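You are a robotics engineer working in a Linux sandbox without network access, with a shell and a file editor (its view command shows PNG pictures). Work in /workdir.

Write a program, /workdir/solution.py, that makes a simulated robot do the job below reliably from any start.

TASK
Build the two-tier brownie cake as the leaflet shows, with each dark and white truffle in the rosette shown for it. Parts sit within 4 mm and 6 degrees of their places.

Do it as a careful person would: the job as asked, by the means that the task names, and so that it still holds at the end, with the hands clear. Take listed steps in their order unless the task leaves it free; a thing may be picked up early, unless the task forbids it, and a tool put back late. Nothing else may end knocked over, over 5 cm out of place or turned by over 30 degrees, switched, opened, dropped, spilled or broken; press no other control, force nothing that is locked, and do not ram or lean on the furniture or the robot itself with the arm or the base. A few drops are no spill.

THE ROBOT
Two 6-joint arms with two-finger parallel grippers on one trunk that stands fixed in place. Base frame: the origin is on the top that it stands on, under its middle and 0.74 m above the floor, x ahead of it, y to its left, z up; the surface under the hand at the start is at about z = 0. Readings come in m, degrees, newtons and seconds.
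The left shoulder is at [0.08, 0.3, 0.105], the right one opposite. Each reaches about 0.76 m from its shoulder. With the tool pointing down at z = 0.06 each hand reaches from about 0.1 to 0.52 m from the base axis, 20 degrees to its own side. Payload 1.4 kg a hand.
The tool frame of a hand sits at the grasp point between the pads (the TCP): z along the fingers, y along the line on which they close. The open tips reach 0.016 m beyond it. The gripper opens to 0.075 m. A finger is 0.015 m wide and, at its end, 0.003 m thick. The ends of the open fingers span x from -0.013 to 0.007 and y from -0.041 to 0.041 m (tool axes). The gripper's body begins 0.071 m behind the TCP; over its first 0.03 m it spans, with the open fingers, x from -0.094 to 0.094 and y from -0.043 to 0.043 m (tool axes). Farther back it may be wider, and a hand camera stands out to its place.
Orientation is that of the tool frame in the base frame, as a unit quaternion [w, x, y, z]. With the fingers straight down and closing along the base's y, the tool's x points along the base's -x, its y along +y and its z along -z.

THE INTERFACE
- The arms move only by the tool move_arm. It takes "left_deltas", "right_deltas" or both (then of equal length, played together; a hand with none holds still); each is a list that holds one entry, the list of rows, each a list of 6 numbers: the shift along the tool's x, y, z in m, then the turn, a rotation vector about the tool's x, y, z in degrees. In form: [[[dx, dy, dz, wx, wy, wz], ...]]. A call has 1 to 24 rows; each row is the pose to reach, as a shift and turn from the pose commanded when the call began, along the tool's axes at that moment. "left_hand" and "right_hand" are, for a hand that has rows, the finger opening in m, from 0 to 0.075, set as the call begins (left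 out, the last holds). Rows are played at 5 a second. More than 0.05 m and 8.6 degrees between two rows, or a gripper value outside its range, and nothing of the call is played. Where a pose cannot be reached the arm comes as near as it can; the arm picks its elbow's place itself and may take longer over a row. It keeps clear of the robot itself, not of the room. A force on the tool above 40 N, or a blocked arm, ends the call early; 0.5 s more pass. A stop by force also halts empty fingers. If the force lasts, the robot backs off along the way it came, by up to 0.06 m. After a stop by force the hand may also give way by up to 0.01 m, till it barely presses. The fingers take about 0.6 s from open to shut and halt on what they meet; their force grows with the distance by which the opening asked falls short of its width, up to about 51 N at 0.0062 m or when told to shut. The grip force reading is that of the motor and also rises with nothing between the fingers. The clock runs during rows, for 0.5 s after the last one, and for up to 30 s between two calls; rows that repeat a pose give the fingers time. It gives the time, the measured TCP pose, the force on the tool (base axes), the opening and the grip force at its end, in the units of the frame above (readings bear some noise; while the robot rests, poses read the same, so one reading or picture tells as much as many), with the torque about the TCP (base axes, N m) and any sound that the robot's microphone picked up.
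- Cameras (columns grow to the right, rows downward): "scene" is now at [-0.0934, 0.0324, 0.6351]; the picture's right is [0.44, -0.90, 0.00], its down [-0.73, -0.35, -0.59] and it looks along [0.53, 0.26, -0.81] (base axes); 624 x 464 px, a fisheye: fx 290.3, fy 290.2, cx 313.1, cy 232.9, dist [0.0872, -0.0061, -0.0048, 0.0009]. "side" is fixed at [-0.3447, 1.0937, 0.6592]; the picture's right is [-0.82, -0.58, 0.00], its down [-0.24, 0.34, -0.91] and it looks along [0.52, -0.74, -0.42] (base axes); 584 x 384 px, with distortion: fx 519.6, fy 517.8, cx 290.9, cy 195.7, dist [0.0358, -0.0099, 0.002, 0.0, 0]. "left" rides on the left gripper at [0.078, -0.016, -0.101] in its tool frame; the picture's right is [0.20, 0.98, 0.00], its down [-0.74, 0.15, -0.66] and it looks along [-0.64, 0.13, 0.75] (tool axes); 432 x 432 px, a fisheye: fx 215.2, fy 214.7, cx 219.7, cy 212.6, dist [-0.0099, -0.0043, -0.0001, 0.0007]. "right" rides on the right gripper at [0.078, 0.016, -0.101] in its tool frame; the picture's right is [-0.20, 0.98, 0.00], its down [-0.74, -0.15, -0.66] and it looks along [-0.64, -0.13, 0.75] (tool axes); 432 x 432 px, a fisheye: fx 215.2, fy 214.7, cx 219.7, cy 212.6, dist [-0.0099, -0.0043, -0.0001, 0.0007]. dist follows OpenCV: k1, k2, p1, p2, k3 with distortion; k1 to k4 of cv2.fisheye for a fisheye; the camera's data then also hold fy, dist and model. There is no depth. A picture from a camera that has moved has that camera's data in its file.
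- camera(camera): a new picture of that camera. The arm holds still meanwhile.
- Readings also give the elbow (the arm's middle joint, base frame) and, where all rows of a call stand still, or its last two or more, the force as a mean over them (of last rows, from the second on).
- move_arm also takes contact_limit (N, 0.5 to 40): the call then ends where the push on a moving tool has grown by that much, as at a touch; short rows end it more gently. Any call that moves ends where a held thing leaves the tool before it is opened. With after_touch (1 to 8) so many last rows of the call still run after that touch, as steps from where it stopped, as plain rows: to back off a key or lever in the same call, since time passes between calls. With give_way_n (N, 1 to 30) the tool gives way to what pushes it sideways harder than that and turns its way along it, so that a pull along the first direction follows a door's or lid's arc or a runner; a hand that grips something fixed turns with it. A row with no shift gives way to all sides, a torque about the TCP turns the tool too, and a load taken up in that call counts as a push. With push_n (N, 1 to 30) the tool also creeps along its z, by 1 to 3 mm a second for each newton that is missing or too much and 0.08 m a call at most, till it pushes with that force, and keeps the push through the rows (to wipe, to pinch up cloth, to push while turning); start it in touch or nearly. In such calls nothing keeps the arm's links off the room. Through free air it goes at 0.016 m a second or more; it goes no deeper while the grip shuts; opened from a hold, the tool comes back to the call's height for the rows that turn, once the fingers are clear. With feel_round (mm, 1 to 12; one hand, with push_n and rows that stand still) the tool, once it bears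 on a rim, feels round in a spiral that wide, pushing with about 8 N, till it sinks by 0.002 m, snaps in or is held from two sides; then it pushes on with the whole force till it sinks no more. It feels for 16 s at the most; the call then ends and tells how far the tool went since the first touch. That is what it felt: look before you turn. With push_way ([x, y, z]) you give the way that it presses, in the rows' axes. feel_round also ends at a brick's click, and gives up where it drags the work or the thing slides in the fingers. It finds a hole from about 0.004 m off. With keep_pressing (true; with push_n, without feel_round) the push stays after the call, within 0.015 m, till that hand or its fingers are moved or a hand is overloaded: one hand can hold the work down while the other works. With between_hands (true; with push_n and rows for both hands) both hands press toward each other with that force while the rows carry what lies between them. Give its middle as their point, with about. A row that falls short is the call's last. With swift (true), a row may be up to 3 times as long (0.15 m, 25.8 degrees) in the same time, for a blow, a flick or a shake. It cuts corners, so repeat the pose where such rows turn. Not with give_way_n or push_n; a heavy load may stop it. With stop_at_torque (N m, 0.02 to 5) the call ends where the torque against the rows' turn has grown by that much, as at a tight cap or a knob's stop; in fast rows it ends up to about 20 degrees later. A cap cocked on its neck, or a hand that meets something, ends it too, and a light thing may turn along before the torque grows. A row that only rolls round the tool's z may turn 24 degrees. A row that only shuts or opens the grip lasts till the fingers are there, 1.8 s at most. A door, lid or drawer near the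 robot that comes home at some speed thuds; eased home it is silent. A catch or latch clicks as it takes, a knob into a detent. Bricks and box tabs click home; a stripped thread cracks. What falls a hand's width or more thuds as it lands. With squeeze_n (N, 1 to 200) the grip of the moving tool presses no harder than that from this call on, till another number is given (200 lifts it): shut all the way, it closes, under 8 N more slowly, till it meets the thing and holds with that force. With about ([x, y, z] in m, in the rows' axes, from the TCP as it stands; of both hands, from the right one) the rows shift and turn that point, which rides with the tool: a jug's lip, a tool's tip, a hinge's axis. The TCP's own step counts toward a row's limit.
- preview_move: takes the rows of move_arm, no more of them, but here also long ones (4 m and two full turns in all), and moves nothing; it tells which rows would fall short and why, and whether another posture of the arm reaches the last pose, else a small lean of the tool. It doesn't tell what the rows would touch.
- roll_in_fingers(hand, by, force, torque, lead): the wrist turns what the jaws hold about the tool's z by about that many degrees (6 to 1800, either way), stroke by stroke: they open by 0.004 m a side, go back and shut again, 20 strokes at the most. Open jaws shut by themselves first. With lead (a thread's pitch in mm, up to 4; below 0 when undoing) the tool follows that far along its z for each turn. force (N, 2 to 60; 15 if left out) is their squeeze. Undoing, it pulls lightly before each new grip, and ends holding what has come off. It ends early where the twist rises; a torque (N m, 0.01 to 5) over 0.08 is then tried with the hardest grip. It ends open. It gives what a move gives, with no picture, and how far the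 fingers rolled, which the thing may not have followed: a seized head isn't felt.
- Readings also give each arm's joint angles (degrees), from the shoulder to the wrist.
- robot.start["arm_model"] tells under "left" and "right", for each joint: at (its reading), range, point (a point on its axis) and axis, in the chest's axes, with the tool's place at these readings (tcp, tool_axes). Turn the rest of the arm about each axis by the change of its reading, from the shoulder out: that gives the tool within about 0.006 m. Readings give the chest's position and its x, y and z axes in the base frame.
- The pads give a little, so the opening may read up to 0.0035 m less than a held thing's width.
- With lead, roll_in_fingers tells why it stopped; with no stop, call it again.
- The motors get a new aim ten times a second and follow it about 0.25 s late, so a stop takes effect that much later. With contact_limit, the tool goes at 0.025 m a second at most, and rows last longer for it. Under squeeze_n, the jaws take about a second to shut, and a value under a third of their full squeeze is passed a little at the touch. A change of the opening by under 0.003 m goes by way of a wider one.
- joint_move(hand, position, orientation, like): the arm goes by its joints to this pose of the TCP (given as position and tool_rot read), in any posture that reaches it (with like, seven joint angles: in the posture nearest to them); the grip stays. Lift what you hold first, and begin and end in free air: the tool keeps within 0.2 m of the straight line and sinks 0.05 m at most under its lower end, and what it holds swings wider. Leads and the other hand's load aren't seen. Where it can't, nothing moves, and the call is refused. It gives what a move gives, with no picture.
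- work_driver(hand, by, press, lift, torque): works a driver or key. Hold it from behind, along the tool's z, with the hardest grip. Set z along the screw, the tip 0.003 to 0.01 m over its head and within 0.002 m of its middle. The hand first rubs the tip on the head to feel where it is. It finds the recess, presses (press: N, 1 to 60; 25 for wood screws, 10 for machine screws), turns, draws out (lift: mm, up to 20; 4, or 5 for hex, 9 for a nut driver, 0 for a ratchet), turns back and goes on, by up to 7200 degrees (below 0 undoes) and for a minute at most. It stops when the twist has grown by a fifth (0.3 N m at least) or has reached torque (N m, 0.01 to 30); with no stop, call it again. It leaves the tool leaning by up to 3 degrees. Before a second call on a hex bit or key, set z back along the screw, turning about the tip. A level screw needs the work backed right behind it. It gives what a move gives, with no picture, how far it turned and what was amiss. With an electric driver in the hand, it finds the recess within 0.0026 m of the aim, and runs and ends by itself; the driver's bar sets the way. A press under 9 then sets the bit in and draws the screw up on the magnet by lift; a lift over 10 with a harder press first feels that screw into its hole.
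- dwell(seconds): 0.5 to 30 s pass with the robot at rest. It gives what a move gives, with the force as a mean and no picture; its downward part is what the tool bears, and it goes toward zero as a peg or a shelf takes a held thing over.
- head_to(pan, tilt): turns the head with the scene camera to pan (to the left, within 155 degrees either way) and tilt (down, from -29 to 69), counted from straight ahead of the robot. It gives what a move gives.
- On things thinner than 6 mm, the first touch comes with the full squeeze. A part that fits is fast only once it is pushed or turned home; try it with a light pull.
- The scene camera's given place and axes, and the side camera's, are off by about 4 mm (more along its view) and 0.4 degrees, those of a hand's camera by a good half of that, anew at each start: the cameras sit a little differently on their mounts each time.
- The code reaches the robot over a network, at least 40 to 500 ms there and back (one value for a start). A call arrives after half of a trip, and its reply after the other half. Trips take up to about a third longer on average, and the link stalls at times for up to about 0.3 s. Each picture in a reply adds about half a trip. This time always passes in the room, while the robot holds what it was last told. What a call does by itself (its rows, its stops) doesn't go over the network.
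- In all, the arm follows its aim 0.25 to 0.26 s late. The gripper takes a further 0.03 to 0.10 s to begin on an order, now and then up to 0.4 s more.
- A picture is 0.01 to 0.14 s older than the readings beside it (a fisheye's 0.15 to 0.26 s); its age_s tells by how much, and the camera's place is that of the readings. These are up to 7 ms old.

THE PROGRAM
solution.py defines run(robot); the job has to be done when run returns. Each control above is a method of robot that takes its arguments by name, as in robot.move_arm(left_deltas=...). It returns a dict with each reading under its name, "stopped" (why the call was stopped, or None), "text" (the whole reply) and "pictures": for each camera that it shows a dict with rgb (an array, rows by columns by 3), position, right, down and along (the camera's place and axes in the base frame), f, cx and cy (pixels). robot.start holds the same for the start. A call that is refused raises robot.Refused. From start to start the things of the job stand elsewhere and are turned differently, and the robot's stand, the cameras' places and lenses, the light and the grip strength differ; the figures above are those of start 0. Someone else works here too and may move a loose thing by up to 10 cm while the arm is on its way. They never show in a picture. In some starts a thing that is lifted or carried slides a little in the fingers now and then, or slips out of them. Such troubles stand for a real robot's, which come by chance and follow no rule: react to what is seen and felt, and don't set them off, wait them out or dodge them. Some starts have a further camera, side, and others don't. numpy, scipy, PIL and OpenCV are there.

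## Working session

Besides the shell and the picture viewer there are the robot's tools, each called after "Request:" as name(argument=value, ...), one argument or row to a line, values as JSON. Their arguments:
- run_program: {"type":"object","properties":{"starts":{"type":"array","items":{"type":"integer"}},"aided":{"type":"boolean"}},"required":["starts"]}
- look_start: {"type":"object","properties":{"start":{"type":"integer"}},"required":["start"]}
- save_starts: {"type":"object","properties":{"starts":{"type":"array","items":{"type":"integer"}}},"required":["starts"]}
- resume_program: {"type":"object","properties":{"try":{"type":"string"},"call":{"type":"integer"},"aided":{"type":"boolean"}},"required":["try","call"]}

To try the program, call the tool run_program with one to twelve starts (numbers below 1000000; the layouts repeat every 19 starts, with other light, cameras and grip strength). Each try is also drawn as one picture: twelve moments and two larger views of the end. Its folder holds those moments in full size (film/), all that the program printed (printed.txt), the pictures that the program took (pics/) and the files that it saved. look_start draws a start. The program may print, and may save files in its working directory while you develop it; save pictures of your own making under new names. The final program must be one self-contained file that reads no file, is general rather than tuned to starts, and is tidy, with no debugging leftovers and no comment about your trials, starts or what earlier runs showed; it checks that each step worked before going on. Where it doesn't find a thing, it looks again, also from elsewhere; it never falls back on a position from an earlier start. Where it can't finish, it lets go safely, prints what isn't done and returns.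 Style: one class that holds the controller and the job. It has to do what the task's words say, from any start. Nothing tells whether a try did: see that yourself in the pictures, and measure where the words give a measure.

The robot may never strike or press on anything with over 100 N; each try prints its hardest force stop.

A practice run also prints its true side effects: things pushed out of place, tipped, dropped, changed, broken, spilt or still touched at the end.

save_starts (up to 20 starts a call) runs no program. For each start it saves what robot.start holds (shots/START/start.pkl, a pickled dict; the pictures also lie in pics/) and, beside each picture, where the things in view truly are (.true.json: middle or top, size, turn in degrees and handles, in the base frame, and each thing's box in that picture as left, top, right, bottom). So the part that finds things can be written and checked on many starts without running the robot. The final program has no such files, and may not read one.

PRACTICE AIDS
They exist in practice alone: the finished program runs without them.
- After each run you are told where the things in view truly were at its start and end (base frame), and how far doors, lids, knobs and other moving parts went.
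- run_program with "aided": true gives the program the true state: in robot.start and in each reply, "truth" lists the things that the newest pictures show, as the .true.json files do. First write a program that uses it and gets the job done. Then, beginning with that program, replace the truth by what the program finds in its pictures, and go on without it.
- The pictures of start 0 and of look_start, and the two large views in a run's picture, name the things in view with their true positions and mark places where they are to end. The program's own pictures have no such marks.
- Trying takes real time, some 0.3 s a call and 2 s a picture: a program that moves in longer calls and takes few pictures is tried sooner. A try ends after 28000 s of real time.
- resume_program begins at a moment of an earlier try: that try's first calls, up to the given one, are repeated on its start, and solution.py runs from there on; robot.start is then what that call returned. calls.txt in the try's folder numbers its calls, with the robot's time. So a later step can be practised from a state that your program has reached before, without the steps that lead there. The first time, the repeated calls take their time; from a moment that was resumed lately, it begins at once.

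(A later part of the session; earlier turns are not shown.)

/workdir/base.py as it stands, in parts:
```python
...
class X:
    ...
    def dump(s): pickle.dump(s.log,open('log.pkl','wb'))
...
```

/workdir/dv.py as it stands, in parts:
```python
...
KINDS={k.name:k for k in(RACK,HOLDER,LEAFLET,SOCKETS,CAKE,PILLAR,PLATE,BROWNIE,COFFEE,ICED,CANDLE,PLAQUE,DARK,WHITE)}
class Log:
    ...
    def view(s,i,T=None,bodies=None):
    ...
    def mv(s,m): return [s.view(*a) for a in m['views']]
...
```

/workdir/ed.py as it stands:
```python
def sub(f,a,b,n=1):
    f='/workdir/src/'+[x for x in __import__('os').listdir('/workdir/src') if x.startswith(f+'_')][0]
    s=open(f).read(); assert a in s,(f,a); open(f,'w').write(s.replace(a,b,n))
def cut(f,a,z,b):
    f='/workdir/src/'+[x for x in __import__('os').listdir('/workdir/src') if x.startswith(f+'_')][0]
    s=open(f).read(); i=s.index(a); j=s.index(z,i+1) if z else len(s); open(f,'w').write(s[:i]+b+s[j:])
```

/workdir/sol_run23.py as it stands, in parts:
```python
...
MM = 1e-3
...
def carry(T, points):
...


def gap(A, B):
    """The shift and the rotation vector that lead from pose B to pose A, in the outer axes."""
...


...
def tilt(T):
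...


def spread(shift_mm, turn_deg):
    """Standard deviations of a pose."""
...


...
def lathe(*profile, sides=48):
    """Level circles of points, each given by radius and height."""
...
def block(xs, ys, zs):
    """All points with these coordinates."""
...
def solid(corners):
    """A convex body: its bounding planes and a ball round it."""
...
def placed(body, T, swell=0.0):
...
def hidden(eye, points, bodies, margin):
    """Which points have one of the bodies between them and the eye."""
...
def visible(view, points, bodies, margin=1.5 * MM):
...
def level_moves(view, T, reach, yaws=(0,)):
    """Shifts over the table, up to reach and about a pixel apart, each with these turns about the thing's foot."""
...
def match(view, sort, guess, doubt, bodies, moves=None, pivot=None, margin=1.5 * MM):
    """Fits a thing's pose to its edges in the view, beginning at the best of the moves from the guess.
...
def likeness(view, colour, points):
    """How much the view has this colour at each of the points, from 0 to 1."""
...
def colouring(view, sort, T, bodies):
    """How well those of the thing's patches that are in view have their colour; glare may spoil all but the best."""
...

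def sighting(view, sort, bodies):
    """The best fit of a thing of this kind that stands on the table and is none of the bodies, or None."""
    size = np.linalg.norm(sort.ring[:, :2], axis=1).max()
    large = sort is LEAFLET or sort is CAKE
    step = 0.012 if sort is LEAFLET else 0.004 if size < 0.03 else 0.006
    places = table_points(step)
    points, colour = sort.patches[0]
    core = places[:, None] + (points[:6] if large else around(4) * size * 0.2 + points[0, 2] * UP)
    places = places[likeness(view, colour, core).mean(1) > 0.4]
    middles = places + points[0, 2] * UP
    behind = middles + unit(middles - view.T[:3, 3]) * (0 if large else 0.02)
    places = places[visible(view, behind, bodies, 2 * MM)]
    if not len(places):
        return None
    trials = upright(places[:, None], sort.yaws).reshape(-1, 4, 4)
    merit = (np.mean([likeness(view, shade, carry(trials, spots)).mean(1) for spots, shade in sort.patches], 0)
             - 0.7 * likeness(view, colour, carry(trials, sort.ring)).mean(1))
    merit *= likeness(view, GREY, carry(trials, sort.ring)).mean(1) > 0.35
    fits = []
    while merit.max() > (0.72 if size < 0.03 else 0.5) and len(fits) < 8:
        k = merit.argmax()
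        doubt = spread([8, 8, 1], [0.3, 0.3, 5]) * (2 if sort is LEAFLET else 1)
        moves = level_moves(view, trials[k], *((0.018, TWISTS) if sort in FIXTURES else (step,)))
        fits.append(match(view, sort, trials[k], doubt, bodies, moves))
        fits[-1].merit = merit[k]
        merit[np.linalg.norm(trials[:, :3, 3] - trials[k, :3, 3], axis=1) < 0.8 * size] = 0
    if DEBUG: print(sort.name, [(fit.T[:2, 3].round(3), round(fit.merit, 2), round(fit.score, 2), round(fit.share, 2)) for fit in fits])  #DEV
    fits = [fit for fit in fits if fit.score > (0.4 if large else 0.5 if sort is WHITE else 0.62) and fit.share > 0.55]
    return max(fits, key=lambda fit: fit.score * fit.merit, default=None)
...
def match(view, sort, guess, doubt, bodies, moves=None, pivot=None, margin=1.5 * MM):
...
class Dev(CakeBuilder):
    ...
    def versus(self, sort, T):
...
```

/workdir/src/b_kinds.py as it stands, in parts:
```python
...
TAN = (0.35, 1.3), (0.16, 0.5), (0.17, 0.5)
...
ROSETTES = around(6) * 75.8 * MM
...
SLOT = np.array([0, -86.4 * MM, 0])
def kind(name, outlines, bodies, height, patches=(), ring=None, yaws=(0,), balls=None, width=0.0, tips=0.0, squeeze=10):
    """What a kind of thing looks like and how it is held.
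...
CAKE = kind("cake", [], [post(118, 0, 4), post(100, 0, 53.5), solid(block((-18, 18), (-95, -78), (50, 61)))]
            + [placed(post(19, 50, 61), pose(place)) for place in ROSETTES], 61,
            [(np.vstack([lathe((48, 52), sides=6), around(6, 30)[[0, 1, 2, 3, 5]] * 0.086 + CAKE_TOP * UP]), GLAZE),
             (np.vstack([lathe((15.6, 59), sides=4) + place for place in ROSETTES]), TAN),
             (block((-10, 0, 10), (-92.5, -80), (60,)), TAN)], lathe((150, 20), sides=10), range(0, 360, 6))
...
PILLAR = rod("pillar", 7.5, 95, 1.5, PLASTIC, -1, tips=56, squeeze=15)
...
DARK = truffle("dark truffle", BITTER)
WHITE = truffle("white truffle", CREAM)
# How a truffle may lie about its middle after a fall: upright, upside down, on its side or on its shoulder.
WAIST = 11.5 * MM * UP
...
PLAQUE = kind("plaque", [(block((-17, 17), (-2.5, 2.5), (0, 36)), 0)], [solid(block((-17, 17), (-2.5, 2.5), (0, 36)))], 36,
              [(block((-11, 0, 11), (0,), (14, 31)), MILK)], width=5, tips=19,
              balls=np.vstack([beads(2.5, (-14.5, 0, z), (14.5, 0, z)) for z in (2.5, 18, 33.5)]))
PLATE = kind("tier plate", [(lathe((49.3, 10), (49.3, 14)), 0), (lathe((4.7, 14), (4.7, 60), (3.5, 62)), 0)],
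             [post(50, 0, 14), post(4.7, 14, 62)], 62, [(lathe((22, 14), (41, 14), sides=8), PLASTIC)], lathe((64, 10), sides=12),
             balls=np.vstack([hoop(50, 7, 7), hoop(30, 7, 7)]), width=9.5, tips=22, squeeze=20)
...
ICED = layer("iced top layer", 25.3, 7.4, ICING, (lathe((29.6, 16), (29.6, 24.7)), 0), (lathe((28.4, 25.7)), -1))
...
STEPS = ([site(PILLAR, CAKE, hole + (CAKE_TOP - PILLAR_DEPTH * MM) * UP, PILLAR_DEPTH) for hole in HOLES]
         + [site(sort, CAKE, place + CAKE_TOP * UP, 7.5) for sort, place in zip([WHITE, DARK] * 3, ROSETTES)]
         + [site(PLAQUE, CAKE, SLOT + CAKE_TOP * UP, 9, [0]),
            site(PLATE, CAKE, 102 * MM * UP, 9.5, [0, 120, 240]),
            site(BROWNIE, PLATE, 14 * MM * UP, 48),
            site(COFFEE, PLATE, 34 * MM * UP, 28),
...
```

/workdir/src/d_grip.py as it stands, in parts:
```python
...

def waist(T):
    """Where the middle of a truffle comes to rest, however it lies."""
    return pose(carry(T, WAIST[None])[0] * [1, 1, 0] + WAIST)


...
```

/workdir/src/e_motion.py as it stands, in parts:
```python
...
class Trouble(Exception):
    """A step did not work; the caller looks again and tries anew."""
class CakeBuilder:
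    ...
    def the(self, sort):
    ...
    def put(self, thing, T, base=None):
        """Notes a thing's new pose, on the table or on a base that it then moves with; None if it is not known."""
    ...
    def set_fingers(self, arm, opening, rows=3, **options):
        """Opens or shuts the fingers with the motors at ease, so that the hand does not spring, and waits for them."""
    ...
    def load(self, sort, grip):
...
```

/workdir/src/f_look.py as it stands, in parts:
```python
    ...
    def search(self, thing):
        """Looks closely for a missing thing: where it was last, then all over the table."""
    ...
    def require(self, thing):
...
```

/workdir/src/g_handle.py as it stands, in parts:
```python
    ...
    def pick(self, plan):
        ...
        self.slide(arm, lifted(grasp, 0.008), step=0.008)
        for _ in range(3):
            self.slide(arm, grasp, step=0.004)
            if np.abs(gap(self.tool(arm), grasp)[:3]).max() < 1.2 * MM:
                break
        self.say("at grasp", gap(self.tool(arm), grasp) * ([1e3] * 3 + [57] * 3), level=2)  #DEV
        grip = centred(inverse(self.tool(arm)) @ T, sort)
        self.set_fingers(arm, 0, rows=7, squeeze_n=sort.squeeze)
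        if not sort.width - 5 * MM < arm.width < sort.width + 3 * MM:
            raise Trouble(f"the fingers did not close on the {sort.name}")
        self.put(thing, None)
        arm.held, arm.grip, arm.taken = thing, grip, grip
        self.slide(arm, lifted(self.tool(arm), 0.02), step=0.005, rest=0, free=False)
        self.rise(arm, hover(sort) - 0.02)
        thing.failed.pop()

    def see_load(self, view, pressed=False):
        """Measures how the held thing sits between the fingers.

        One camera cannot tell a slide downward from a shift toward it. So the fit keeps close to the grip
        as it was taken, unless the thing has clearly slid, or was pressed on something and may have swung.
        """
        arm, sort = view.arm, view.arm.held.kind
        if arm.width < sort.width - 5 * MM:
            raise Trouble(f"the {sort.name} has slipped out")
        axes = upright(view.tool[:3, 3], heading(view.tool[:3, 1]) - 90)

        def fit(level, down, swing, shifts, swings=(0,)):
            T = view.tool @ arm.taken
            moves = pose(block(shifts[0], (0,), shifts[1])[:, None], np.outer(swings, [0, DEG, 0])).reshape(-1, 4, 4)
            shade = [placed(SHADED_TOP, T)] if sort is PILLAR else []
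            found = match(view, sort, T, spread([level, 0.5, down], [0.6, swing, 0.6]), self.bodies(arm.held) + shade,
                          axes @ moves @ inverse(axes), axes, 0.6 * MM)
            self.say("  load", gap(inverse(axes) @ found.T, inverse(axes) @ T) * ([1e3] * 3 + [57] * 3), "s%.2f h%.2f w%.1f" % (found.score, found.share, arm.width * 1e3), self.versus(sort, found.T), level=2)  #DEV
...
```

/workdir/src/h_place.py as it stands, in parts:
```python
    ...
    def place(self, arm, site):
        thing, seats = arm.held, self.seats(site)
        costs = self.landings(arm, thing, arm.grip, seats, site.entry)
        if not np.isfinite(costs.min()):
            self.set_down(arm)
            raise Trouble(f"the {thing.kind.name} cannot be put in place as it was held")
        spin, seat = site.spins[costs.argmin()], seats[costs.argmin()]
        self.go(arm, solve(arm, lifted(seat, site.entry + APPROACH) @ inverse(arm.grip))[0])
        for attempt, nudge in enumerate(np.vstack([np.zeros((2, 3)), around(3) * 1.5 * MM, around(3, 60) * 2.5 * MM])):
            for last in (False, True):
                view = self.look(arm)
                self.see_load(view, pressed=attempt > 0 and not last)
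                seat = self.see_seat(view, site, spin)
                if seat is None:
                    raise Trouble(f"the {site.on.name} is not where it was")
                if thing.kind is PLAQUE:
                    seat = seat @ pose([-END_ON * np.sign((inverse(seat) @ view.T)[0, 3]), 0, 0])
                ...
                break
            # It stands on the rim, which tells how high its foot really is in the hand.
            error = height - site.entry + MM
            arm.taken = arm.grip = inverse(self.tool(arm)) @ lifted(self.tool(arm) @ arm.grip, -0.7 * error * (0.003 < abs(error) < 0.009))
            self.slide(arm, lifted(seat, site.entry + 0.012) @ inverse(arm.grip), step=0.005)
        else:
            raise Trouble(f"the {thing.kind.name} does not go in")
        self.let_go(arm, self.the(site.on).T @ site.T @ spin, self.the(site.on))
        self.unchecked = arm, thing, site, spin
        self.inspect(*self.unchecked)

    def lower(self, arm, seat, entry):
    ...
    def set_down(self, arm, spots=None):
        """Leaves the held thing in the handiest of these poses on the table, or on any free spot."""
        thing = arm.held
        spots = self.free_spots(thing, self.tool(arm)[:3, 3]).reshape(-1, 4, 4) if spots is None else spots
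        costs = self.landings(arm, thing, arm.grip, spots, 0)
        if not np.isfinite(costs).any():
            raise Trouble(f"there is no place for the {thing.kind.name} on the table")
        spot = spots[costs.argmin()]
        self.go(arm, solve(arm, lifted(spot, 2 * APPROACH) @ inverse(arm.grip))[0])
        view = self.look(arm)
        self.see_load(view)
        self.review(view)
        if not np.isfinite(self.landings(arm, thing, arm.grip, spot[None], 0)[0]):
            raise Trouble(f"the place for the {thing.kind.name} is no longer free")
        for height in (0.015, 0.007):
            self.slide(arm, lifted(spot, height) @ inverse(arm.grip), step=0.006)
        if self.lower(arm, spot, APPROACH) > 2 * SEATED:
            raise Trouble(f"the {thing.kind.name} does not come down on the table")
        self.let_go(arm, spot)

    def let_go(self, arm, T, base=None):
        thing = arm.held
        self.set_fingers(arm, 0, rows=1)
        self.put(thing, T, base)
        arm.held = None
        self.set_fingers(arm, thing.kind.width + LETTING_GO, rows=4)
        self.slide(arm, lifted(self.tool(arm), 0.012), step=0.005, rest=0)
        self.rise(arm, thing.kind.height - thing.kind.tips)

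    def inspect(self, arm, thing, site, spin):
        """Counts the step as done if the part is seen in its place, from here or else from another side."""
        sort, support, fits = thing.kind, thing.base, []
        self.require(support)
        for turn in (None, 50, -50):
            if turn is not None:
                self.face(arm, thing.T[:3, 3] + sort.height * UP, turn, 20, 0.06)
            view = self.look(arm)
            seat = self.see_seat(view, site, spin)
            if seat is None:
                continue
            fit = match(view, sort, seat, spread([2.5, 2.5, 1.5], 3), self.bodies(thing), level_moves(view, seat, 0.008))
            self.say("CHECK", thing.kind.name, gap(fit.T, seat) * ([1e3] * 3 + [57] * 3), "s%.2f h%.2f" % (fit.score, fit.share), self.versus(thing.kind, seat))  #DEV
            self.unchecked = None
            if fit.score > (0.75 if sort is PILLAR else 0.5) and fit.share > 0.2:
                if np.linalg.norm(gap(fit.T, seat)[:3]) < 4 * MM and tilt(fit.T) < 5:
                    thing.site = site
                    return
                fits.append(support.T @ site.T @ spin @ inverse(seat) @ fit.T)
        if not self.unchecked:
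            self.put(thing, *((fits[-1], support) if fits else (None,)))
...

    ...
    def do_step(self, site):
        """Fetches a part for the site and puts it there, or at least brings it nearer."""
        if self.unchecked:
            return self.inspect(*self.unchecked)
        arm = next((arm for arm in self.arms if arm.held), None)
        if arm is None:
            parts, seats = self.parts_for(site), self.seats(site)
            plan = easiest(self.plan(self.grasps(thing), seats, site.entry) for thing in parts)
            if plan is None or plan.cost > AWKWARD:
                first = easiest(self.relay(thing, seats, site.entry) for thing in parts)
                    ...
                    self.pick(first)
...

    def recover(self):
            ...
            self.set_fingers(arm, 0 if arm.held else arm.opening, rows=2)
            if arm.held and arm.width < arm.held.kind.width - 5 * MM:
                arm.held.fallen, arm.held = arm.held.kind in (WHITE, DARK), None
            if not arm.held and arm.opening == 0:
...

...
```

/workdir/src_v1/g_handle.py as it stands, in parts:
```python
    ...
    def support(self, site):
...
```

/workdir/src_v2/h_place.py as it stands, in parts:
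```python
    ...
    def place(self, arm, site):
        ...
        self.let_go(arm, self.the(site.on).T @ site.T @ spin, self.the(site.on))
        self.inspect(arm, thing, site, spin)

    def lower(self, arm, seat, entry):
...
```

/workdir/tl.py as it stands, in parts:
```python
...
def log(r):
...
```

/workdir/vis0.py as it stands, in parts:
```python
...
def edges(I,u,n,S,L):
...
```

View /workdir/runs/026_start111/film.png

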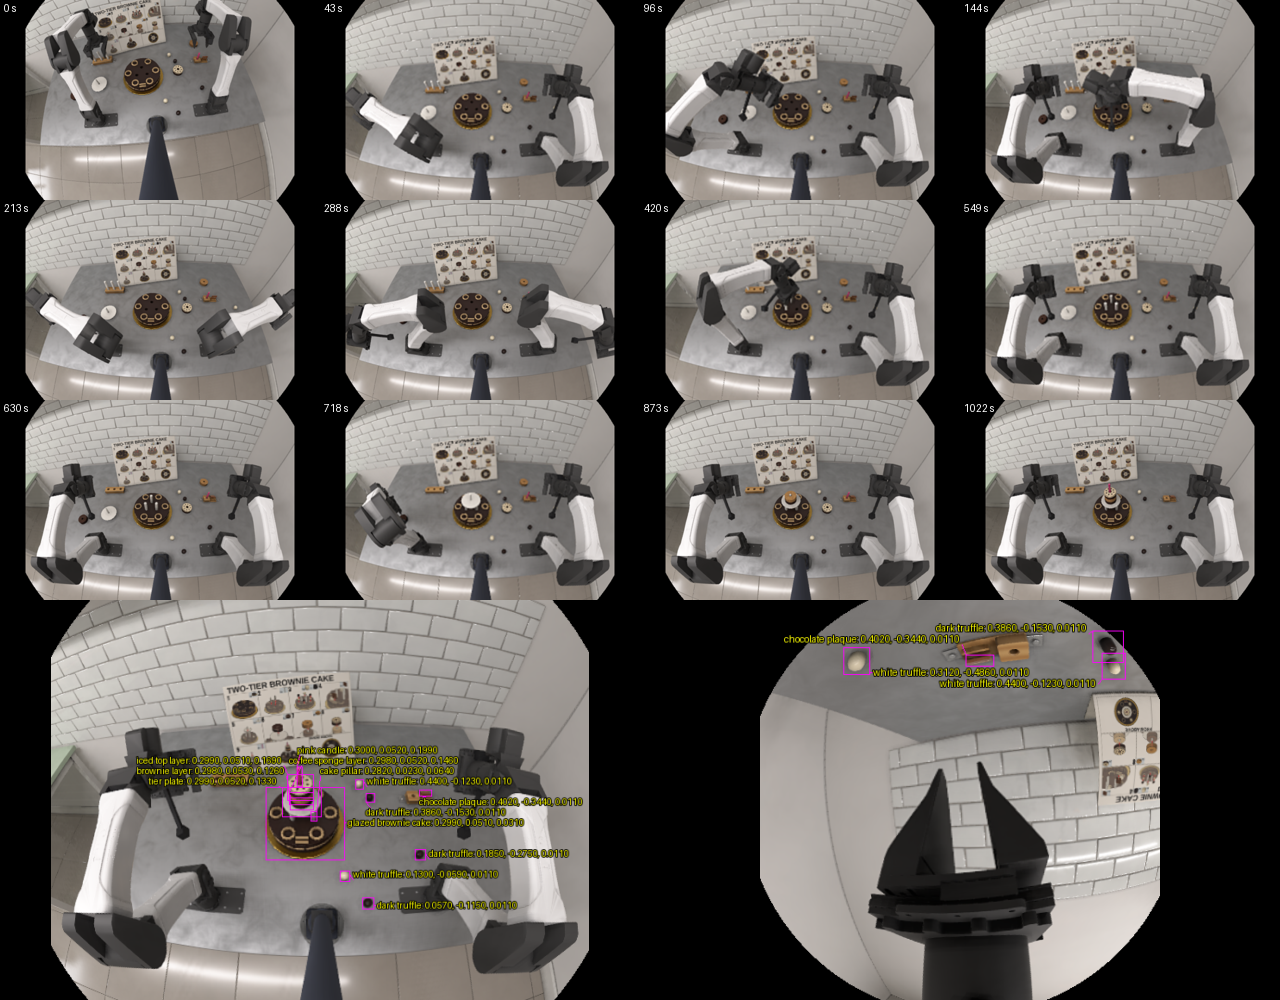

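```bash
cd /workdir && cat dv.py dv2.py | head -60; cat > t63.py <<'EOF'
import pickle,glob,numpy as np,collections
W=collections.defaultdict(list)
for d in sorted(glob.glob('runs/02[1-6]_*')):
    try: L=pickle.load(open(d+'/log.pkl','rb'))
    except Exception: continue
    for k,e in L:
        if k=='call':
            for a,n in zip(e['arms'],('left','right')):
                if a['held'] and f'{n}_grip_width' in e['reply']: W[a['held'],d[5:]].append((e['reply'][f'{n}_grip_width']*1e3,e['reply'][f'{n}_grip_force']))
K=collections.defaultdict(list)
for (k,d),v in W.items():
    v=np.array(v); K[k].append((d,v[:,0].min(),np.median(v[:,0]),v[:,0].max(),np.median(v[:,1])))
for k,v in K.items():
    print(k,'median %.1f..%.1f'%(min(x[2] for x in v),max(x[2] for x in v)),'lowest',[(x[0],round(x[1],1),round(x[4],1)) for x in sorted(v,key=lambda x:x[1])[:5]])
EOF
python t63.py; grep -h "CHECK" runs/02[13]_*/said.txt | python -c "
import sys,re,collections,numpy as np
K=collections.defaultdict(list)
for l in sys.stdin:
    m=re.search(r'CHECK (.*?) \[.*\] s([\d.]+) h([\d.]+)',l); K[m[1]].append(float(m[2]))
for k,v in K.items(): print(k,len(v),np.sort(v)[:8],np.median(v))
"; grep -E "SLID|slipped|left the|leaves" runs/0*/said.txt | grep -v "^runs/02[456]" | cut -c1-150 | tail -50
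```

```text
import glob,pickle,sys
exec(''.join(open(f).read() for f in sorted(glob.glob('/workdir/src/[a-z]_*.py'))))
import tl; from tl import save,grid
KINDS={k.name:k for k in(RACK,HOLDER,LEAFLET,SOCKETS,CAKE,PILLAR,PLATE,BROWNIE,COFFEE,ICED,CANDLE,PLAQUE,DARK,WHITE)}
class Log:
    def __init__(s,r,st=None):
        f=sorted(glob.glob(f'/workdir/runs/{r:03d}_start{"*" if st is None else st}/log.pkl'))[0]; s.L=pickle.load(open(f,'rb')); s.dir=f[:-8]
        s.calls=[e[1] for e in s.L if e[0]=='call']; s.views={e[1]['id']:e[1] for e in s.L if e[0]=='view'}; s.matches=[e[1] for e in s.L if e[0]=='match']
        for m in s.matches: m['bodies']=[Record(planes=b[0].astype(float),middle=b[1],radius=b[2]) if type(b) is tuple else b for b in m['bodies']]
    def view(s,i,T=None,bodies=None):
        v=s.views[i]; rgb=v['rgb']
        return Record(id=i,rgb=rgb,tone=cv2.GaussianBlur(rgb.astype(np.float32),(0,0),.7),blind=np.unpackbits(v['blind'])[:rgb[...,0].size].reshape(rgb.shape[:2]),T=v['T'] if T is None else T,
            focus=v['focus'],centre=v['centre'],bend=v['bend'],bodies=(hand_bodies(v['tool'],v['width']) if v['arm'] else []) if bodies is None else bodies,tool=v['tool'],name=v['arm'],source=v['source'],hue=hues(cv2.GaussianBlur(rgb.astype(np.float32),(0,0),.7),v.get('grey',128)))
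    def mv(s,m): return [s.view(*a) for a in m['views']]
    def redo(s,m,**k):
        a={n:m[n] for n in('guess','doubt','bodies','reach','spins','pivot','margin')}; a.update(k); return match(s.mv(m),KINDS[m['kind']],**a)
def over(v,sort,T,bodies=(),size=320,flip=True,text='',dots=True,pad=1.25,margin=1.5*MM,gamma=.75):
    P=carry(T,np.vstack([o[0] for o in sort.outlines]) if sort is not CAKE else lathe((100,55))); u=project(v,P); c=(u.min(0)+u.max(0))/2; r=max(np.ptp(u,axis=0).max()/2*pad,14); k=size/2/r*(-1 if flip and v.name else 1)
    A=np.array([[k,0,size/2-k*c[0]],[0,k,size/2-k*c[1]]]); im=cv2.warpAffine((255*(v.rgb/255.)**gamma).astype(np.uint8),A,(size,size),flags=cv2.INTER_CUBIC)
    if dots:
        try:
            for p in outline(v,sort,T,list(bodies),margin).pixels: cv2.circle(im,tuple(((p-c)*k*16+size*8).astype(int).tolist()),14,(0,255,0),-1,cv2.LINE_AA,4)
        except Exception as e: pass
    cv2.putText(im,text,(2,12),0,.42,(255,255,0),1,cv2.LINE_AA); return im
def show(L,ms,name='m',n=6,size=300,**k):
    ims=[]
    for m in ms:
        v=L.mv(m)[-1]; ims.append(over(v,KINDS[m['kind']],m['T'],m['bodies'],size,text='%d %s s%.2f h%.2f'%(v.id,m['kind'][:7],m['score'],m['share']),margin=m['margin'],**k))
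    save(name,grid(ims,n))
NAMES = {'glazed brownie cake': CAKE, 'cake pillar': PILLAR, 'tier plate': PLATE, 'brownie layer': BROWNIE, 'coffee sponge layer': COFFEE,
         'iced top layer': ICED, 'pink candle': CANDLE, 'chocolate plaque': PLAQUE, 'dark truffle': DARK, 'white truffle': WHITE}

def offline(st):
    s=tl.load(st%19); b=CakeBuilder(Record(start=s)); TT=[]
    for c in('scene','side','left','right'):
        try: TT+=tl.truth(st%19,c)
        except Exception: pass
    fill(b,TT)
    for a in b.arms: a.mount=inverse(a.reading)@camera_pose(s['pictures'][a.name])
    return b
def replay_view(b,L,i):
    v=L.view(i); d=L.views[i]; v.arm=None if d['arm'] is None else b.arms[d['arm']=='right']
    if v.arm: v.arm.mount=d['mount']; v.arm.width=d['width']
    b.refresh(v); return v
from dv import *
class Refused(Exception): pass
class Off(CakeBuilder):
    level=1
    def say(s,*a,level=1):
        if level<=s.level: print(*a)
    def call(s,control,**k): return dict(pictures=s.pics)
def off(st):
    s=tl.load(st); b=Off(Record(start=s,Refused=Refused)); b.pics=s['pictures']; return b
def truths(st):
    TT={}
    for c in('scene','side','left','right'):
        try: TT.update({(t['name'],tuple(t['centre'])):t for t in tl.truth(st,c)})
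        except Exception: pass
    return list(TT.values())
def draw(b,v,k=1.5):
pillar median 13.9..14.3 lowest [('026_start111', np.float64(0.1), np.float64(13.3)), ('026_start106', np.float64(0.4), np.float64(15.0)), ('023_start114', np.float64(13.6), np.float64(13.7)), ('021_start106', np.float64(13.7), np.float64(14.4)), ('023_start120', np.float64(13.7), np.float64(15.4))]
white truffle median 22.2..22.7 lowest [('025_start105', np.float64(0.0), np.float64(10.3)), ('025_start110', np.float64(0.0), np.float64(8.1)), ('023_start113', np.float64(22.0), np.float64(7.9)), ('021_start103', np.float64(22.1), np.float64(7.2)), ('023_start112', np.float64(22.1), np.float64(8.0))]
dark truffle median 22.1..22.7 lowest [('025_start105', np.float64(0.0), np.float64(10.6)), ('025_start110', np.float64(0.0), np.float64(6.7)), ('024_start112', np.float64(21.7), np.float64(9.5)), ('021_start107', np.float64(21.9), np.float64(7.7)), ('023_start112', np.float64(21.9), np.float64(8.6))]
plaque median 0.0..4.9 lowest [('026_start106', np.float64(0.0), np.float64(19.3)), ('026_start111', np.float64(0.3), np.float64(15.4)), ('021_start106', np.float64(4.4), np.float64(13.9)), ('023_start116', np.float64(4.4), np.float64(19.2)), ('023_start121', np.float64(4.4), np.float64(14.2))]
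tier plate median 8.6..9.4 lowest [('026_start106', np.float64(0.0), np.float64(27.5)), ('026_start111', np.float64(0.0), np.float64(32.8)), ('021_start103', np.float64(8.6), np.float64(25.0)), ('021_start108', np.float64(8.6), np.float64(32.9)), ('023_start121', np.float64(8.7), np.float64(32.8))]
brownie layer median 56.8..58.8 lowest [('021_start101', np.float64(56.8), np.float64(12.1)), ('023_start120', np.float64(57.0), np.float64(12.1)), ('021_start109', np.float64(57.1), np.float64(13.5)), ('023_start116', np.float64(57.2), np.float64(8.7)), ('023_start112', np.float64(57.4), np.float64(10.7))]
coffee sponge layer median 56.5..58.6 lowest [('021_start102', np.float64(0.0), np.float64(13.2)), ('023_start122', np.float64(56.5), np.float64(9.6)), ('026_start106', np.float64(56.5), np.float64(8.1)), ('021_start109', np.float64(56.6), np.float64(10.4)), ('023_start121', np.float64(56.7), np.float64(12.3))]
iced top layer median 56.8..59.0 lowest [('026_start106', np.float64(0.0), np.float64(11.9)), ('026_start111', np.float64(0.2), np.float64(4.8)), ('021_start105', np.float64(57.4), np.float64(12.4)), ('023_start121', np.float64(57.6), np.float64(12.4)), ('024_start122', np.float64(57.7), np.float64(10.9))]
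candle median 8.8..9.6 lowest [('026_start106', np.float64(0.1), np.float64(9.8)), ('026_start111', np.float64(0.2), np.float64(6.7)), ('023_start116', np.float64(8.8), np.float64(33.7)), ('023_start123', np.float64(8.8), np.float64(34.9)), ('021_start105', np.float64(8.9), np.float64(27.6))]
pillar 71 [0.72 0.73 0.75 0.8  0.81 0.82 0.83 0.87] 0.97
white truffle 72 [0.   0.   0.   0.66 0.71 0.73 0.76 0.77] 0.96
dark truffle 68 [0.63 0.67 0.7  0.73 0.73 0.74 0.75 0.75] 0.865
plaque 21 [0.69 0.72 0.74 0.76 0.77 0.8  0.81 0.84] 0.87
tier plate 21 [0.84 0.85 0.85 0.86 0.87 0.88 0.89 0.89] 0.9
brownie layer 21 [0.75 0.77 0.78 0.82 0.84 0.84 0.84 0.84] 0.88
coffee sponge layer 21 [0.8  0.8  0.8  0.81 0.82 0.83 0.84 0.84] 0.85
iced top layer 21 [0.8  0.81 0.81 0.82 0.82 0.83 0.83 0.83] 0.84
candle 21 [0.91 0.95 0.96 0.97 0.97 0.97 0.97 0.97] 0.99
runs/017_start49/said.txt:1[152 330s] SLID 7.271102620667783
runs/017_start49/said.txt:1[463 917s] SLID 5.249496039453849
runs/017_start53/said.txt:1[488 935s] SLID 7.660987701977151
runs/017_start57/said.txt:1[65 178s] SLID 5.274617097846254
runs/017_start57/said.txt:1[399 839s] NOTE stopped in row 6 (right hand): the held thing left the tool; the commanded pose is now the measured one []
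runs/017_start57/said.txt:1[399 839s] TROUBLE the right arm stopped: stopped in row 6 (right hand): the held thing left the tool; the commanded pose i
runs/018_start67/said.txt:1[277 627s] SLID 5.987858670241875
runs/018_start70/said.txt:1[171 370s] SLID 3.627952735284254
runs/018_start70/said.txt:1[436 857s] SLID 4.628750211380067
runs/018_start71/said.txt:1[201 454s] SLID 3.5246211177662885
runs/018_start71/said.txt:1[455 982s] SLID 3.8704009308092036
runs/018_start75/said.txt:1[254 492s] SLID 10.482238556048525
runs/018_start75/said.txt:1[447 838s] SLID 3.652522597479946
runs/021_start102/said.txt:1[397 750s] NOTE stopped in row 6 (left hand): the held thing left the tool; the commanded pose is now the measured one []
runs/021_start102/said.txt:1[397 750s] TROUBLE the left arm stopped: stopped in row 6 (left hand): the held thing left the tool; the commanded pose is
runs/021_start102/said.txt:1[418 792s] NOTE stopped in row 6 (left hand): the held thing left the tool; the commanded pose is now the measured one []
runs/021_start102/said.txt:1[418 792s] TROUBLE the left arm stopped: stopped in row 6 (left hand): the held thing left the tool; the commanded pose is
runs/021_start108/said.txt:1[210 421s] SLID 5.5515005496428875
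runs/021_start109/said.txt:1[473 941s] SLID 6.752034690535785
runs/023_start112/said.txt:1[364 797s] SLID 5.519083892067789
runs/023_start113/said.txt:1[235 496s] SLID 6.84747945099673
runs/023_start118/said.txt:1[333 786s] SLID 9.020597512605754
```

```bash
cd /workdir && cat > t64.py <<'EOF'
from dv import *
import collections,re,os
POS=collections.defaultdict(list); NEG=collections.defaultdict(list)
runs=[(23,s) for s in range(112,124)]+[(21,s) for s in range(101,112)]+[(26,106),(26,111)]
runs=runs[int(sys.argv[1])::2]
for r,st in runs:
    try: L=Log(r,st)
    except Exception: continue
    ids=[int(x) for x in re.findall(r'\[(\d+) \d+s\] CHECK',open(L.dir+'/said.txt').read())]
    for i in ids:
        d=L.views[i]; v=L.view(i)
        ms=[m for m in L.matches if m['views'][0][0]==i]
        m=ms[-1]; sort=KINDS[m['kind']]; v=L.mv(m)[-1]
        POS[sort.name].append((m['score'],m['share'],colouring(v,sort,m['T'],m['bodies']),r,st,i))
        # empty sites in the same view
        things=[(KINDS[n],T,site) for n,T,base,loc,site in d['things'] if T is not None]
        bodies=[placed(b,T) for k,T,_ in things for b in k.bodies]
        cake=[x for x in ms if x['kind']=='cake']
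        if not cake: continue
        sup={CAKE.name:cake[-1]['T']}
        for k in (PLATE,ICED):
            T=[T for kk,T,s in things if kk is k and T[2,3]>.05]
            if T: sup[k.name]=T[0]
        n=0
        for site in STEPS:
            if site.on.name not in sup: continue
            seat=sup[site.on.name]@site.T
            if any(k is site.kind and np.linalg.norm(T[:3,3]-seat[:3,3])<.012 for k,T,_ in things): continue
            if site.kind is PLATE and sort is not PLAQUE: continue
            if site.on is PLATE and n: continue
            n+=site.on is PLATE
            if np.linalg.norm(seat[:3,3]-v.T[:3,3])>.2: continue
            f=match(v,site.kind,seat,spread([2.5,2.5,1.5],3),bodies,level_moves(v,seat,.008))
            if f.share>.2 and np.linalg.norm(gap(f.T,seat)[:3])<4*MM and tilt(f.T)<5: NEG[site.kind.name].append((f.score,f.share,colouring(v,site.kind,f.T,bodies),r,st,i))
pickle.dump((dict(POS),dict(NEG)),open(f'pn{sys.argv[1]}.pkl','wb'))
EOF
(OMP_NUM_THREADS=1 python t64.py 0 & OMP_NUM_THREADS=1 python t64.py 1; wait) 2>&1 | tail -5
cat > t65.py <<'EOF'
import pickle,numpy as np
np.set_printoptions(precision=2,suppress=True,linewidth=200)
A=[pickle.load(open(f'pn{k}.pkl','rb')) for k in (0,1)]
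for k in A[0][0]:
    P=np.array(A[0][0].get(k,[])+A[1][0].get(k,[])); N=np.array(A[0][1].get(k,[])+A[1][1].get(k,[]))
    P=P[P[:,1]>.2]
    print(k,len(P),len(N)); print('  pos score',np.sort(P[:,0])[:8],'colour',np.sort(P[:,2])[:10],np.median(P[:,2]).round(2))
    if len(N): o=np.argsort(-N[:,0])[:10]; print('  neg score',N[o,0],'their colour',N[o,2],'max colour',N[:,2].max().round(2))
EOF
python t65.py
```

```text
pillar 73 8
  pos score [0.73 0.8  0.81 0.82 0.83 0.87 0.89 0.89] colour [0.01 0.08 0.19 0.2  0.68 0.75 0.78 0.78 0.82 0.82] 0.94
  neg score [0.23 0.16 0.15 0.15 0.13 0.12 0.07 0.02] their colour [0. 0. 0. 0. 0. 0. 0. 0.] max colour 0.0
white truffle 66 135
  pos score [0.66 0.71 0.73 0.76 0.77 0.78 0.82 0.84] colour [0.65 0.74 0.76 0.78 0.78 0.8  0.81 0.82 0.84 0.85] 0.99
  neg score [1. 1. 1. 1. 1. 1. 1. 1. 1. 1.] their colour [0.   0.02 0.   0.   0.02 0.   0.   0.   0.   0.  ] max colour 0.16
dark truffle 65 173
  pos score [0.63 0.67 0.7  0.73 0.73 0.74 0.75 0.75] colour [0.   0.   0.   0.01 0.07 0.07 0.11 0.13 0.18 0.23] 0.46
  neg score [1.   1.   0.98 0.97 0.97 0.96 0.95 0.95 0.94 0.92] their colour [0.   0.06 0.   0.35 0.   0.   0.   0.01 0.   0.  ] max colour 0.9
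plaque 26 73
  pos score [0.34 0.4  0.43 0.54 0.69 0.72 0.74 0.76] colour [0.   0.1  0.14 0.38 0.45 0.47 0.49 0.5  0.54 0.6 ] 0.81
  neg score [0.97 0.91 0.89 0.88 0.86 0.86 0.85 0.83 0.83 0.77] their colour [0.   0.   0.02 0.   0.01 0.05 0.04 0.   0.   0.09] max colour 0.45
tier plate 23 7
  pos score [0.84 0.85 0.85 0.86 0.87 0.88 0.89 0.89] colour [0.83 0.92 0.93 0.95 0.96 0.97 0.98 0.98 0.99 0.99] 0.99
  neg score [0.34 0.3  0.28 0.28 0.24 0.23 0.23] their colour [0.01 0.11 0.12 0.01 0.16 0.04 0.01] max colour 0.16
brownie layer 23 18
  pos score [0.75 0.77 0.78 0.82 0.83 0.84 0.84 0.84] colour [1. 1. 1. 1. 1. 1. 1. 1. 1. 1.] 1.0
  neg score [0.18 0.17 0.16 0.16 0.16 0.15 0.15 0.14 0.14 0.14] their colour [0. 0. 0. 0. 0. 0. 0. 0. 0. 0.] max colour 0.0
coffee sponge layer 23 6
  pos score [0.8  0.8  0.8  0.81 0.82 0.83 0.84 0.84] colour [1. 1. 1. 1. 1. 1. 1. 1. 1. 1.] 1.0
  neg score [0.31 0.29 0.27 0.25 0.24 0.22] their colour [0.07 0.16 0.09 0.06 0.08 0.04] max colour 0.16
iced top layer 23 11
  pos score [0.8  0.81 0.81 0.82 0.82 0.83 0.83 0.83] colour [0.86 0.88 0.92 0.93 0.93 0.94 0.94 0.94 0.94 0.94] 0.96
  neg score [0.29 0.26 0.25 0.25 0.21 0.2  0.2  0.19 0.17 0.17] their colour [0.21 0.17 0.1  0.17 0.25 0.   0.12 0.14 0.12 0.  ] max colour 0.25
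candle 23 19
  pos score [0.91 0.95 0.96 0.97 0.97 0.97 0.97 0.97] colour [1. 1. 1. 1. 1. 1. 1. 1. 1. 1.] 1.0
  neg score [0.48 0.48 0.47 0.46 0.45 0.45 0.41 0.4  0.38 0.35] their colour [0. 0. 0. 0. 0. 0. 0. 0. 0. 0.] max colour 0.0
```

```bash
cd /workdir && cat > t64.py <<'EOF'
from dv import *
import collections,re,os
POS=collections.defaultdict(list); NEG=collections.defaultdict(list)
PIPING=np.vstack([lathe((14.5,59.5),(16.5,60),sides=36)+p for p in ROSETTES]+[SLOT+block(np.arange(-15,16,2),(-7,-5.5,5.5,7),(60,))])
def through(v,sort,T,cakeT,bodies):
    pts=carry(cakeT,PIPING); body=placed(solid(sort.outlines[0][0]),T)
    k=hidden(v.T[:3,3],pts,[body],-1*MM)&visible(v,pts,[],1.5*MM)
    return (likeness(v,TAN,pts[k]).mean() if k.any() else -1),k.sum()
runs=[(23,s) for s in range(112,124)]+[(21,s) for s in range(101,112)]+[(26,106),(26,111)]
runs=runs[int(sys.argv[1])::2]
for r,st in runs:
    try: L=Log(r,st)
    except Exception: continue
    ids=[int(x) for x in re.findall(r'\[(\d+) \d+s\] CHECK',open(L.dir+'/said.txt').read())]
    for i in ids:
        d=L.views[i]; v=L.view(i)
        ms=[m for m in L.matches if m['views'][0][0]==i]
        m=ms[-1]; sort=KINDS[m['kind']]; v=L.mv(m)[-1]
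        cake=[x for x in ms if x['kind']=='cake']
        if not cake: continue
        C=cake[-1]['T']
        if sort in (DARK,WHITE,PLAQUE): POS[sort.name+'_absent'*(r==26 and sort is PLAQUE and i<400)].append((m['score'],m['share'],colouring(v,sort,m['T'],m['bodies']),*through(v,sort,m['T'],C,m['bodies']),r,st,i))
        things=[(KINDS[n],T,site) for n,T,base,loc,site in d['things'] if T is not None]
        bodies=[placed(b,T) for k,T,_ in things for b in k.bodies]
        for site in STEPS[3:10]:
            seat=C@site.T
            if any(k is site.kind and np.linalg.norm(T[:3,3]-seat[:3,3])<.012 for k,T,_ in things): continue
            if np.linalg.norm(seat[:3,3]-v.T[:3,3])>.2: continue
            f=match(v,site.kind,seat,spread([2.5,2.5,1.5],3),bodies,level_moves(v,seat,.008))
            if f.score>.5 and f.share>.2 and np.linalg.norm(gap(f.T,seat)[:3])<4*MM and tilt(f.T)<5: NEG[site.kind.name].append((f.score,f.share,colouring(v,site.kind,f.T,bodies),*through(v,site.kind,f.T,C,bodies),r,st,i))
pickle.dump((dict(POS),dict(NEG)),open(f'pn{sys.argv[1]}.pkl','wb'))
EOF
(OMP_NUM_THREADS=1 python t64.py 0 & OMP_NUM_THREADS=1 python t64.py 1; wait) 2>&1 | tail -5
cat > t65.py <<'EOF'
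import pickle,numpy as np
np.set_printoptions(precision=2,suppress=True,linewidth=200)
A=[pickle.load(open(f'pn{k}.pkl','rb')) for k in (0,1)]
for k in {*A[0][0],*A[1][0]}:
    P=np.array(A[0][0].get(k,[])+A[1][0].get(k,[])); N=np.array(A[0][1].get(k,[])+A[1][1].get(k,[]))
    P=P[P[:,1]>.2]
    print(k,len(P),len(N)); o=np.argsort(-P[:,3])[:12]; print('  pos tan',P[o,3],'n',P[o,4],'n pct',np.percentile(P[:,4],[0,10,50,90])); print('  colour',np.sort(P[:,2])[:8], 'score',np.sort(P[:,0])[:5])
    if len(N):
        M=N[N[:,4]>=3]; o=np.argsort(M[:,3])[:14]; print('  neg tan',M[o,3],'n',M[o,4],'none',(N[:,4]<3).sum(),'median',np.median(M[:,3]).round(2), 'colour',np.sort(N[:,2])[-6:])
EOF
python t65.py
```

```text
plaque_absent 4 0
  pos tan [ 0.99  0.94  0.94 -1.  ] n [40. 40. 29.  0.] n pct [ 0.   8.7 34.5 40. ]
  colour [0.   0.1  0.14 0.38] score [0.34 0.4  0.43 0.54]
plaque 22 50
  pos tan [1.   1.   0.99 0.97 0.96 0.94 0.94 0.89 0.87 0.82 0.8  0.72] n [ 8.  5.  3. 10.  5. 20. 21.  8. 24. 15. 22. 22.] n pct [ 0.   0.3 16.  23.8]
  colour [0.45 0.47 0.49 0.5  0.54 0.6  0.68 0.7 ] score [0.69 0.72 0.74 0.76 0.77]
  neg tan [0.55 0.68 0.69 0.74 0.75 0.76 0.77 0.78 0.8  0.81 0.82 0.82 0.84 0.85] n [32. 29. 32. 32. 31. 32. 29. 32. 31. 32. 32. 28. 32. 27.] none 16 median 0.87 colour [0.27 0.27 0.28 0.37 0.37 0.45]
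white truffle 66 122
  pos tan [0.21 0.13 0.13 0.12 0.11 0.1  0.1  0.1  0.09 0.09 0.09 0.09] n [19. 20. 19. 19. 20. 20. 20. 20. 18. 20. 18. 20.] n pct [ 7. 17. 18. 20.]
  colour [0.65 0.74 0.76 0.78 0.78 0.8  0.81 0.82] score [0.66 0.71 0.73 0.76 0.77]
  neg tan [0.4  0.69 0.7  0.72 0.79 0.81 0.82 0.82 0.84 0.86 0.88 0.89 0.89 0.89] n [18.  4.  4. 14. 11. 14. 17.  4.  5.  4. 12.  7.  8.  3.] none 62 median 0.95 colour [0.01 0.02 0.02 0.02 0.03 0.16]
dark truffle 65 157
  pos tan [0.11 0.1  0.09 0.08 0.07 0.07 0.06 0.06 0.05 0.05 0.05 0.05] n [16. 14. 16. 17. 16.  3. 20. 16. 17. 16. 18. 18.] n pct [ 3.  14.4 18.  19. ]
  colour [0.   0.   0.   0.01 0.07 0.07 0.11 0.13] score [0.63 0.67 0.7  0.73 0.73]
  neg tan [0.4  0.65 0.76 0.78 0.82 0.82 0.84 0.85 0.88 0.88 0.9  0.91 0.91 0.91] n [13. 12. 14.  4. 13.  4. 11. 14. 14.  5. 17. 12. 14. 14.] none 65 median 0.97 colour [0.51 0.53 0.55 0.64 0.68 0.9 ]
```

```bash
cd /workdir && cat > t66.py <<'EOF'
import pickle,glob,re,numpy as np
for f in sorted(glob.glob('runs/0*/said.txt')):
    if f[5:8] in('024','025','026'): continue
    kind=None
    for l in open(f):
        m=re.search(r'=== (?:RELAY )?(.*?) (left|right)',l)
        if m: kind=m[1]
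        if 'SLID' in l: print(f[5:-9],kind,'slid',l.split()[-1][:4])
for d,n in(('017_start57',399),('021_start102',397),('021_start102',418)):
    L=[e for k,e in pickle.load(open(f'runs/{d}/log.pkl','rb')) if k=='call']
    for e in L[n-4:n]:
        s='left' if 'left_deltas' in e['args'] else 'right'; r=e['reply']
        print(d,e['n'],e['control'],len(e['args'].get(s+'_deltas',[[]])[0]),r['time_s'],r[s+'_position'],r[s+'_grip_width'],r[s+'_grip_force'])
EOF
python t66.py; ls runs | grep -c start; cat runs/021_start102/printed.txt | tail -3
```

```text
017_start49 white truffle slid 7.27
017_start49 candle slid 5.24
017_start53 iced top layer slid 7.66
017_start57 pillar slid 5.27
018_start67 white truffle slid 5.98
018_start70 white truffle slid 3.62
018_start70 coffee sponge layer slid 4.62
018_start71 dark truffle slid 3.52
018_start71 brownie layer slid 3.87
018_start75 white truffle slid 10.4
018_start75 candle slid 3.65
021_start108 white truffle slid 5.55
021_start109 coffee sponge layer slid 6.75
023_start112 tier plate slid 5.51
023_start113 dark truffle slid 6.84
023_start118 plaque slid 9.02
017_start57 396 move_arm 4 832.8 [0.4892, -0.3236, 0.0177] 0.075 0.1
017_start57 397 move_arm 7 835.0 [0.4896, -0.3228, 0.0182] 0.0585 8.8
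017_start57 398 move_arm 5 836.7 [0.4893, -0.3236, 0.0367] 0.0585 8.8
017_start57 399 move_arm 6 839.1 [0.49, -0.323, 0.0642] 0.0421 0.1
021_start102 394 move_arm 6 744.2 [0.1835, -0.1428, 0.0268] 0.0733 0.2
021_start102 395 move_arm 7 746.2 [0.1831, -0.1431, 0.0273] 0.057 13.5
021_start102 396 move_arm 4 747.5 [0.1824, -0.1428, 0.0403] 0.057 13.2
021_start102 397 move_arm 6 749.6 [0.1826, -0.1429, 0.062] 0.0358 0.2
021_start102 415 move_arm 6 786.3 [0.1815, -0.1446, 0.0267] 0.0744 0.1
021_start102 416 move_arm 7 788.7 [0.1823, -0.1444, 0.0271] 0.0568 12.7
021_start102 417 move_arm 5 790.3 [0.1823, -0.1423, 0.0386] 0.0568 12.4
021_start102 418 move_arm 6 792.4 [0.1828, -0.1415, 0.0575] 0.0397 0.0
81
1[510 955s] cpu 42 troubles 2 
```

```bash
cd /workdir && cat > p1.py <<'EOF'
from ed import *
sub('d', '''def waist(T):''', '''def holds(arm, sort):
    """Whether the shut fingers stand as far apart as they do round a thing of this kind."""
    return max(sort.width - 5 * MM, sort.width / 2) < arm.width < sort.width + 3 * MM


def waist(T):''')
sub('c', '''def sighting(view, sort, bodies):''', '''def is_filled(view, sort, T):
    """Whether a part that was fitted at T is really there; an empty rosette or slot has much the same edges."""
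    if sort in TRUFFLES:
        piping, body = carry(T, PIPING), placed(solid(sort.outlines[0][0]), T)
        behind = hidden(view.T[:3, 3], piping, [body], -MM) & visible(view, piping, [])
        return behind.sum() >= 3 and likeness(view, TAN, piping[behind]).mean() < 0.35
    return sort is PILLAR or colouring(view, sort, T, []) > 0.3


def sighting(view, sort, bodies):''')
sub('b', '''# How a truffle may lie''', '''TRUFFLES = DARK, WHITE
PIPING = lathe((14.5, 7.5), (16.5, 8), sides=36)        # the top of the rosette round a truffle
# How a truffle may lie''')
sub('g', "if not sort.width - 5 * MM < arm.width < sort.width + 3 * MM:", "if not holds(arm, sort):")
sub('g', '''        if arm.width < sort.width - 5 * MM:
            raise Trouble(f"the {sort.name} has slipped out")
''', '''        self.require_hold(arm)
''')
sub('g', '''    def see_load(self''', '''    def require_hold(self, arm):
        if not holds(arm, arm.held.kind):
            raise Trouble(f"the {arm.held.kind.name} has slipped out")

    def see_load(self''')
sub('h', '''            if arm.held and arm.width < arm.held.kind.width - 5 * MM:
                arm.held.fallen, arm.held = arm.held.kind in (WHITE, DARK), None''', '''            if arm.held and not holds(arm, arm.held.kind):
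                arm.held.fallen, arm.held = arm.held.kind in TRUFFLES, None''')
sub('h', '''        self.set_fingers(arm, 0, rows=1)
''', '''        self.set_fingers(arm, 0, rows=1)
        self.require_hold(arm)
''')
sub('h', '''        for attempt, nudge in enumerate(''', '''        self.unchecked = arm, thing, site, spin
        for attempt, nudge in enumerate(''')
sub('h', '''        self.unchecked = arm, thing, site, spin
        self.inspect(*self.unchecked)
''', '''        self.inspect(arm, thing, site, spin)
''')
sub('h', '''        thing = arm.held
        spots = self.free_spots''', '''        thing, self.unchecked = arm.held, None
        spots = self.free_spots''')
sub('h', '''        sort, support, fits = thing.kind, thing.base, []
        self.require(support)
''', '''        sort, support, fits = thing.kind, self.the(site.on), []
        self.require(support)
        self.put(thing, support.T @ site.T @ spin, support)
''')
sub('h', "if fit.score > (0.75 if sort is PILLAR else 0.5) and fit.share > 0.2:", "if fit.score > (0.75 if sort is PILLAR else 0.58) and fit.share > 0.2 and is_filled(view, sort, fit.T):")
sub('h', '''s%.2f h%.2f" % (fit.score, fit.share), self.versus(thing.kind, seat))''', '''s%.2f h%.2f" % (fit.score, fit.share), is_filled(view, sort, fit.T), self.versus(thing.kind, seat))''')
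sub('h', '''        if self.unchecked:
            return self.inspect(*self.unchecked)
        arm = next((arm for arm in self.arms if arm.held), None)
        if arm is None:
''', '''        arm = next((arm for arm in self.arms if arm.held), None)
        if arm is None and self.unchecked:
            return self.inspect(*self.unchecked)
        if arm is None:
''')
sub('e', "self.unchecked = None", "self.unchecked = None       # a part that may be in its place but has not been seen there")
EOF
python p1.py; grep -n "unchecked" src/*.py; sed -n '/def inspect/,/the job/p' src/h_place.py | grep -v "#DEV"
```

```text
src/e_motion.py:25:        self.unchecked = None       # a part that may be in its place but has not been seen there
src/h_place.py:25:        self.unchecked = arm, thing, site, spin
src/h_place.py:75:        thing, self.unchecked = arm.held, None
src/h_place.py:117:            self.unchecked = None
src/h_place.py:123:        if not self.unchecked:
src/h_place.py:161:        if arm is None and self.unchecked:
src/h_place.py:162:            return self.inspect(*self.unchecked)
    def inspect(self, arm, thing, site, spin):
        """Counts the step as done if the part is seen in its place, from here or else from another side."""
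        sort, support, fits = thing.kind, self.the(site.on), []
        self.require(support)
        self.put(thing, support.T @ site.T @ spin, support)
        for turn in (None, 50, -50):
            if turn is not None:
                self.face(arm, thing.T[:3, 3] + sort.height * UP, turn, 20, 0.06)
            view = self.look(arm)
            seat = self.see_seat(view, site, spin)
            if seat is None:
                continue
            fit = match(view, sort, seat, spread([2.5, 2.5, 1.5], 3), self.bodies(thing), level_moves(view, seat, 0.008))
            self.unchecked = None
            if fit.score > (0.75 if sort is PILLAR else 0.58) and fit.share > 0.2 and is_filled(view, sort, fit.T):
                if np.linalg.norm(gap(fit.T, seat)[:3]) < 4 * MM and tilt(fit.T) < 5:
                    thing.site = site
                    return
                fits.append(support.T @ site.T @ spin @ inverse(seat) @ fit.T)
        if not self.unchecked:
            self.put(thing, *((fits[-1], support) if fits else (None,)))
        raise Trouble(f"the {sort.name} is not seen in its place")

    # -------------------------------------------------------------- the job
```

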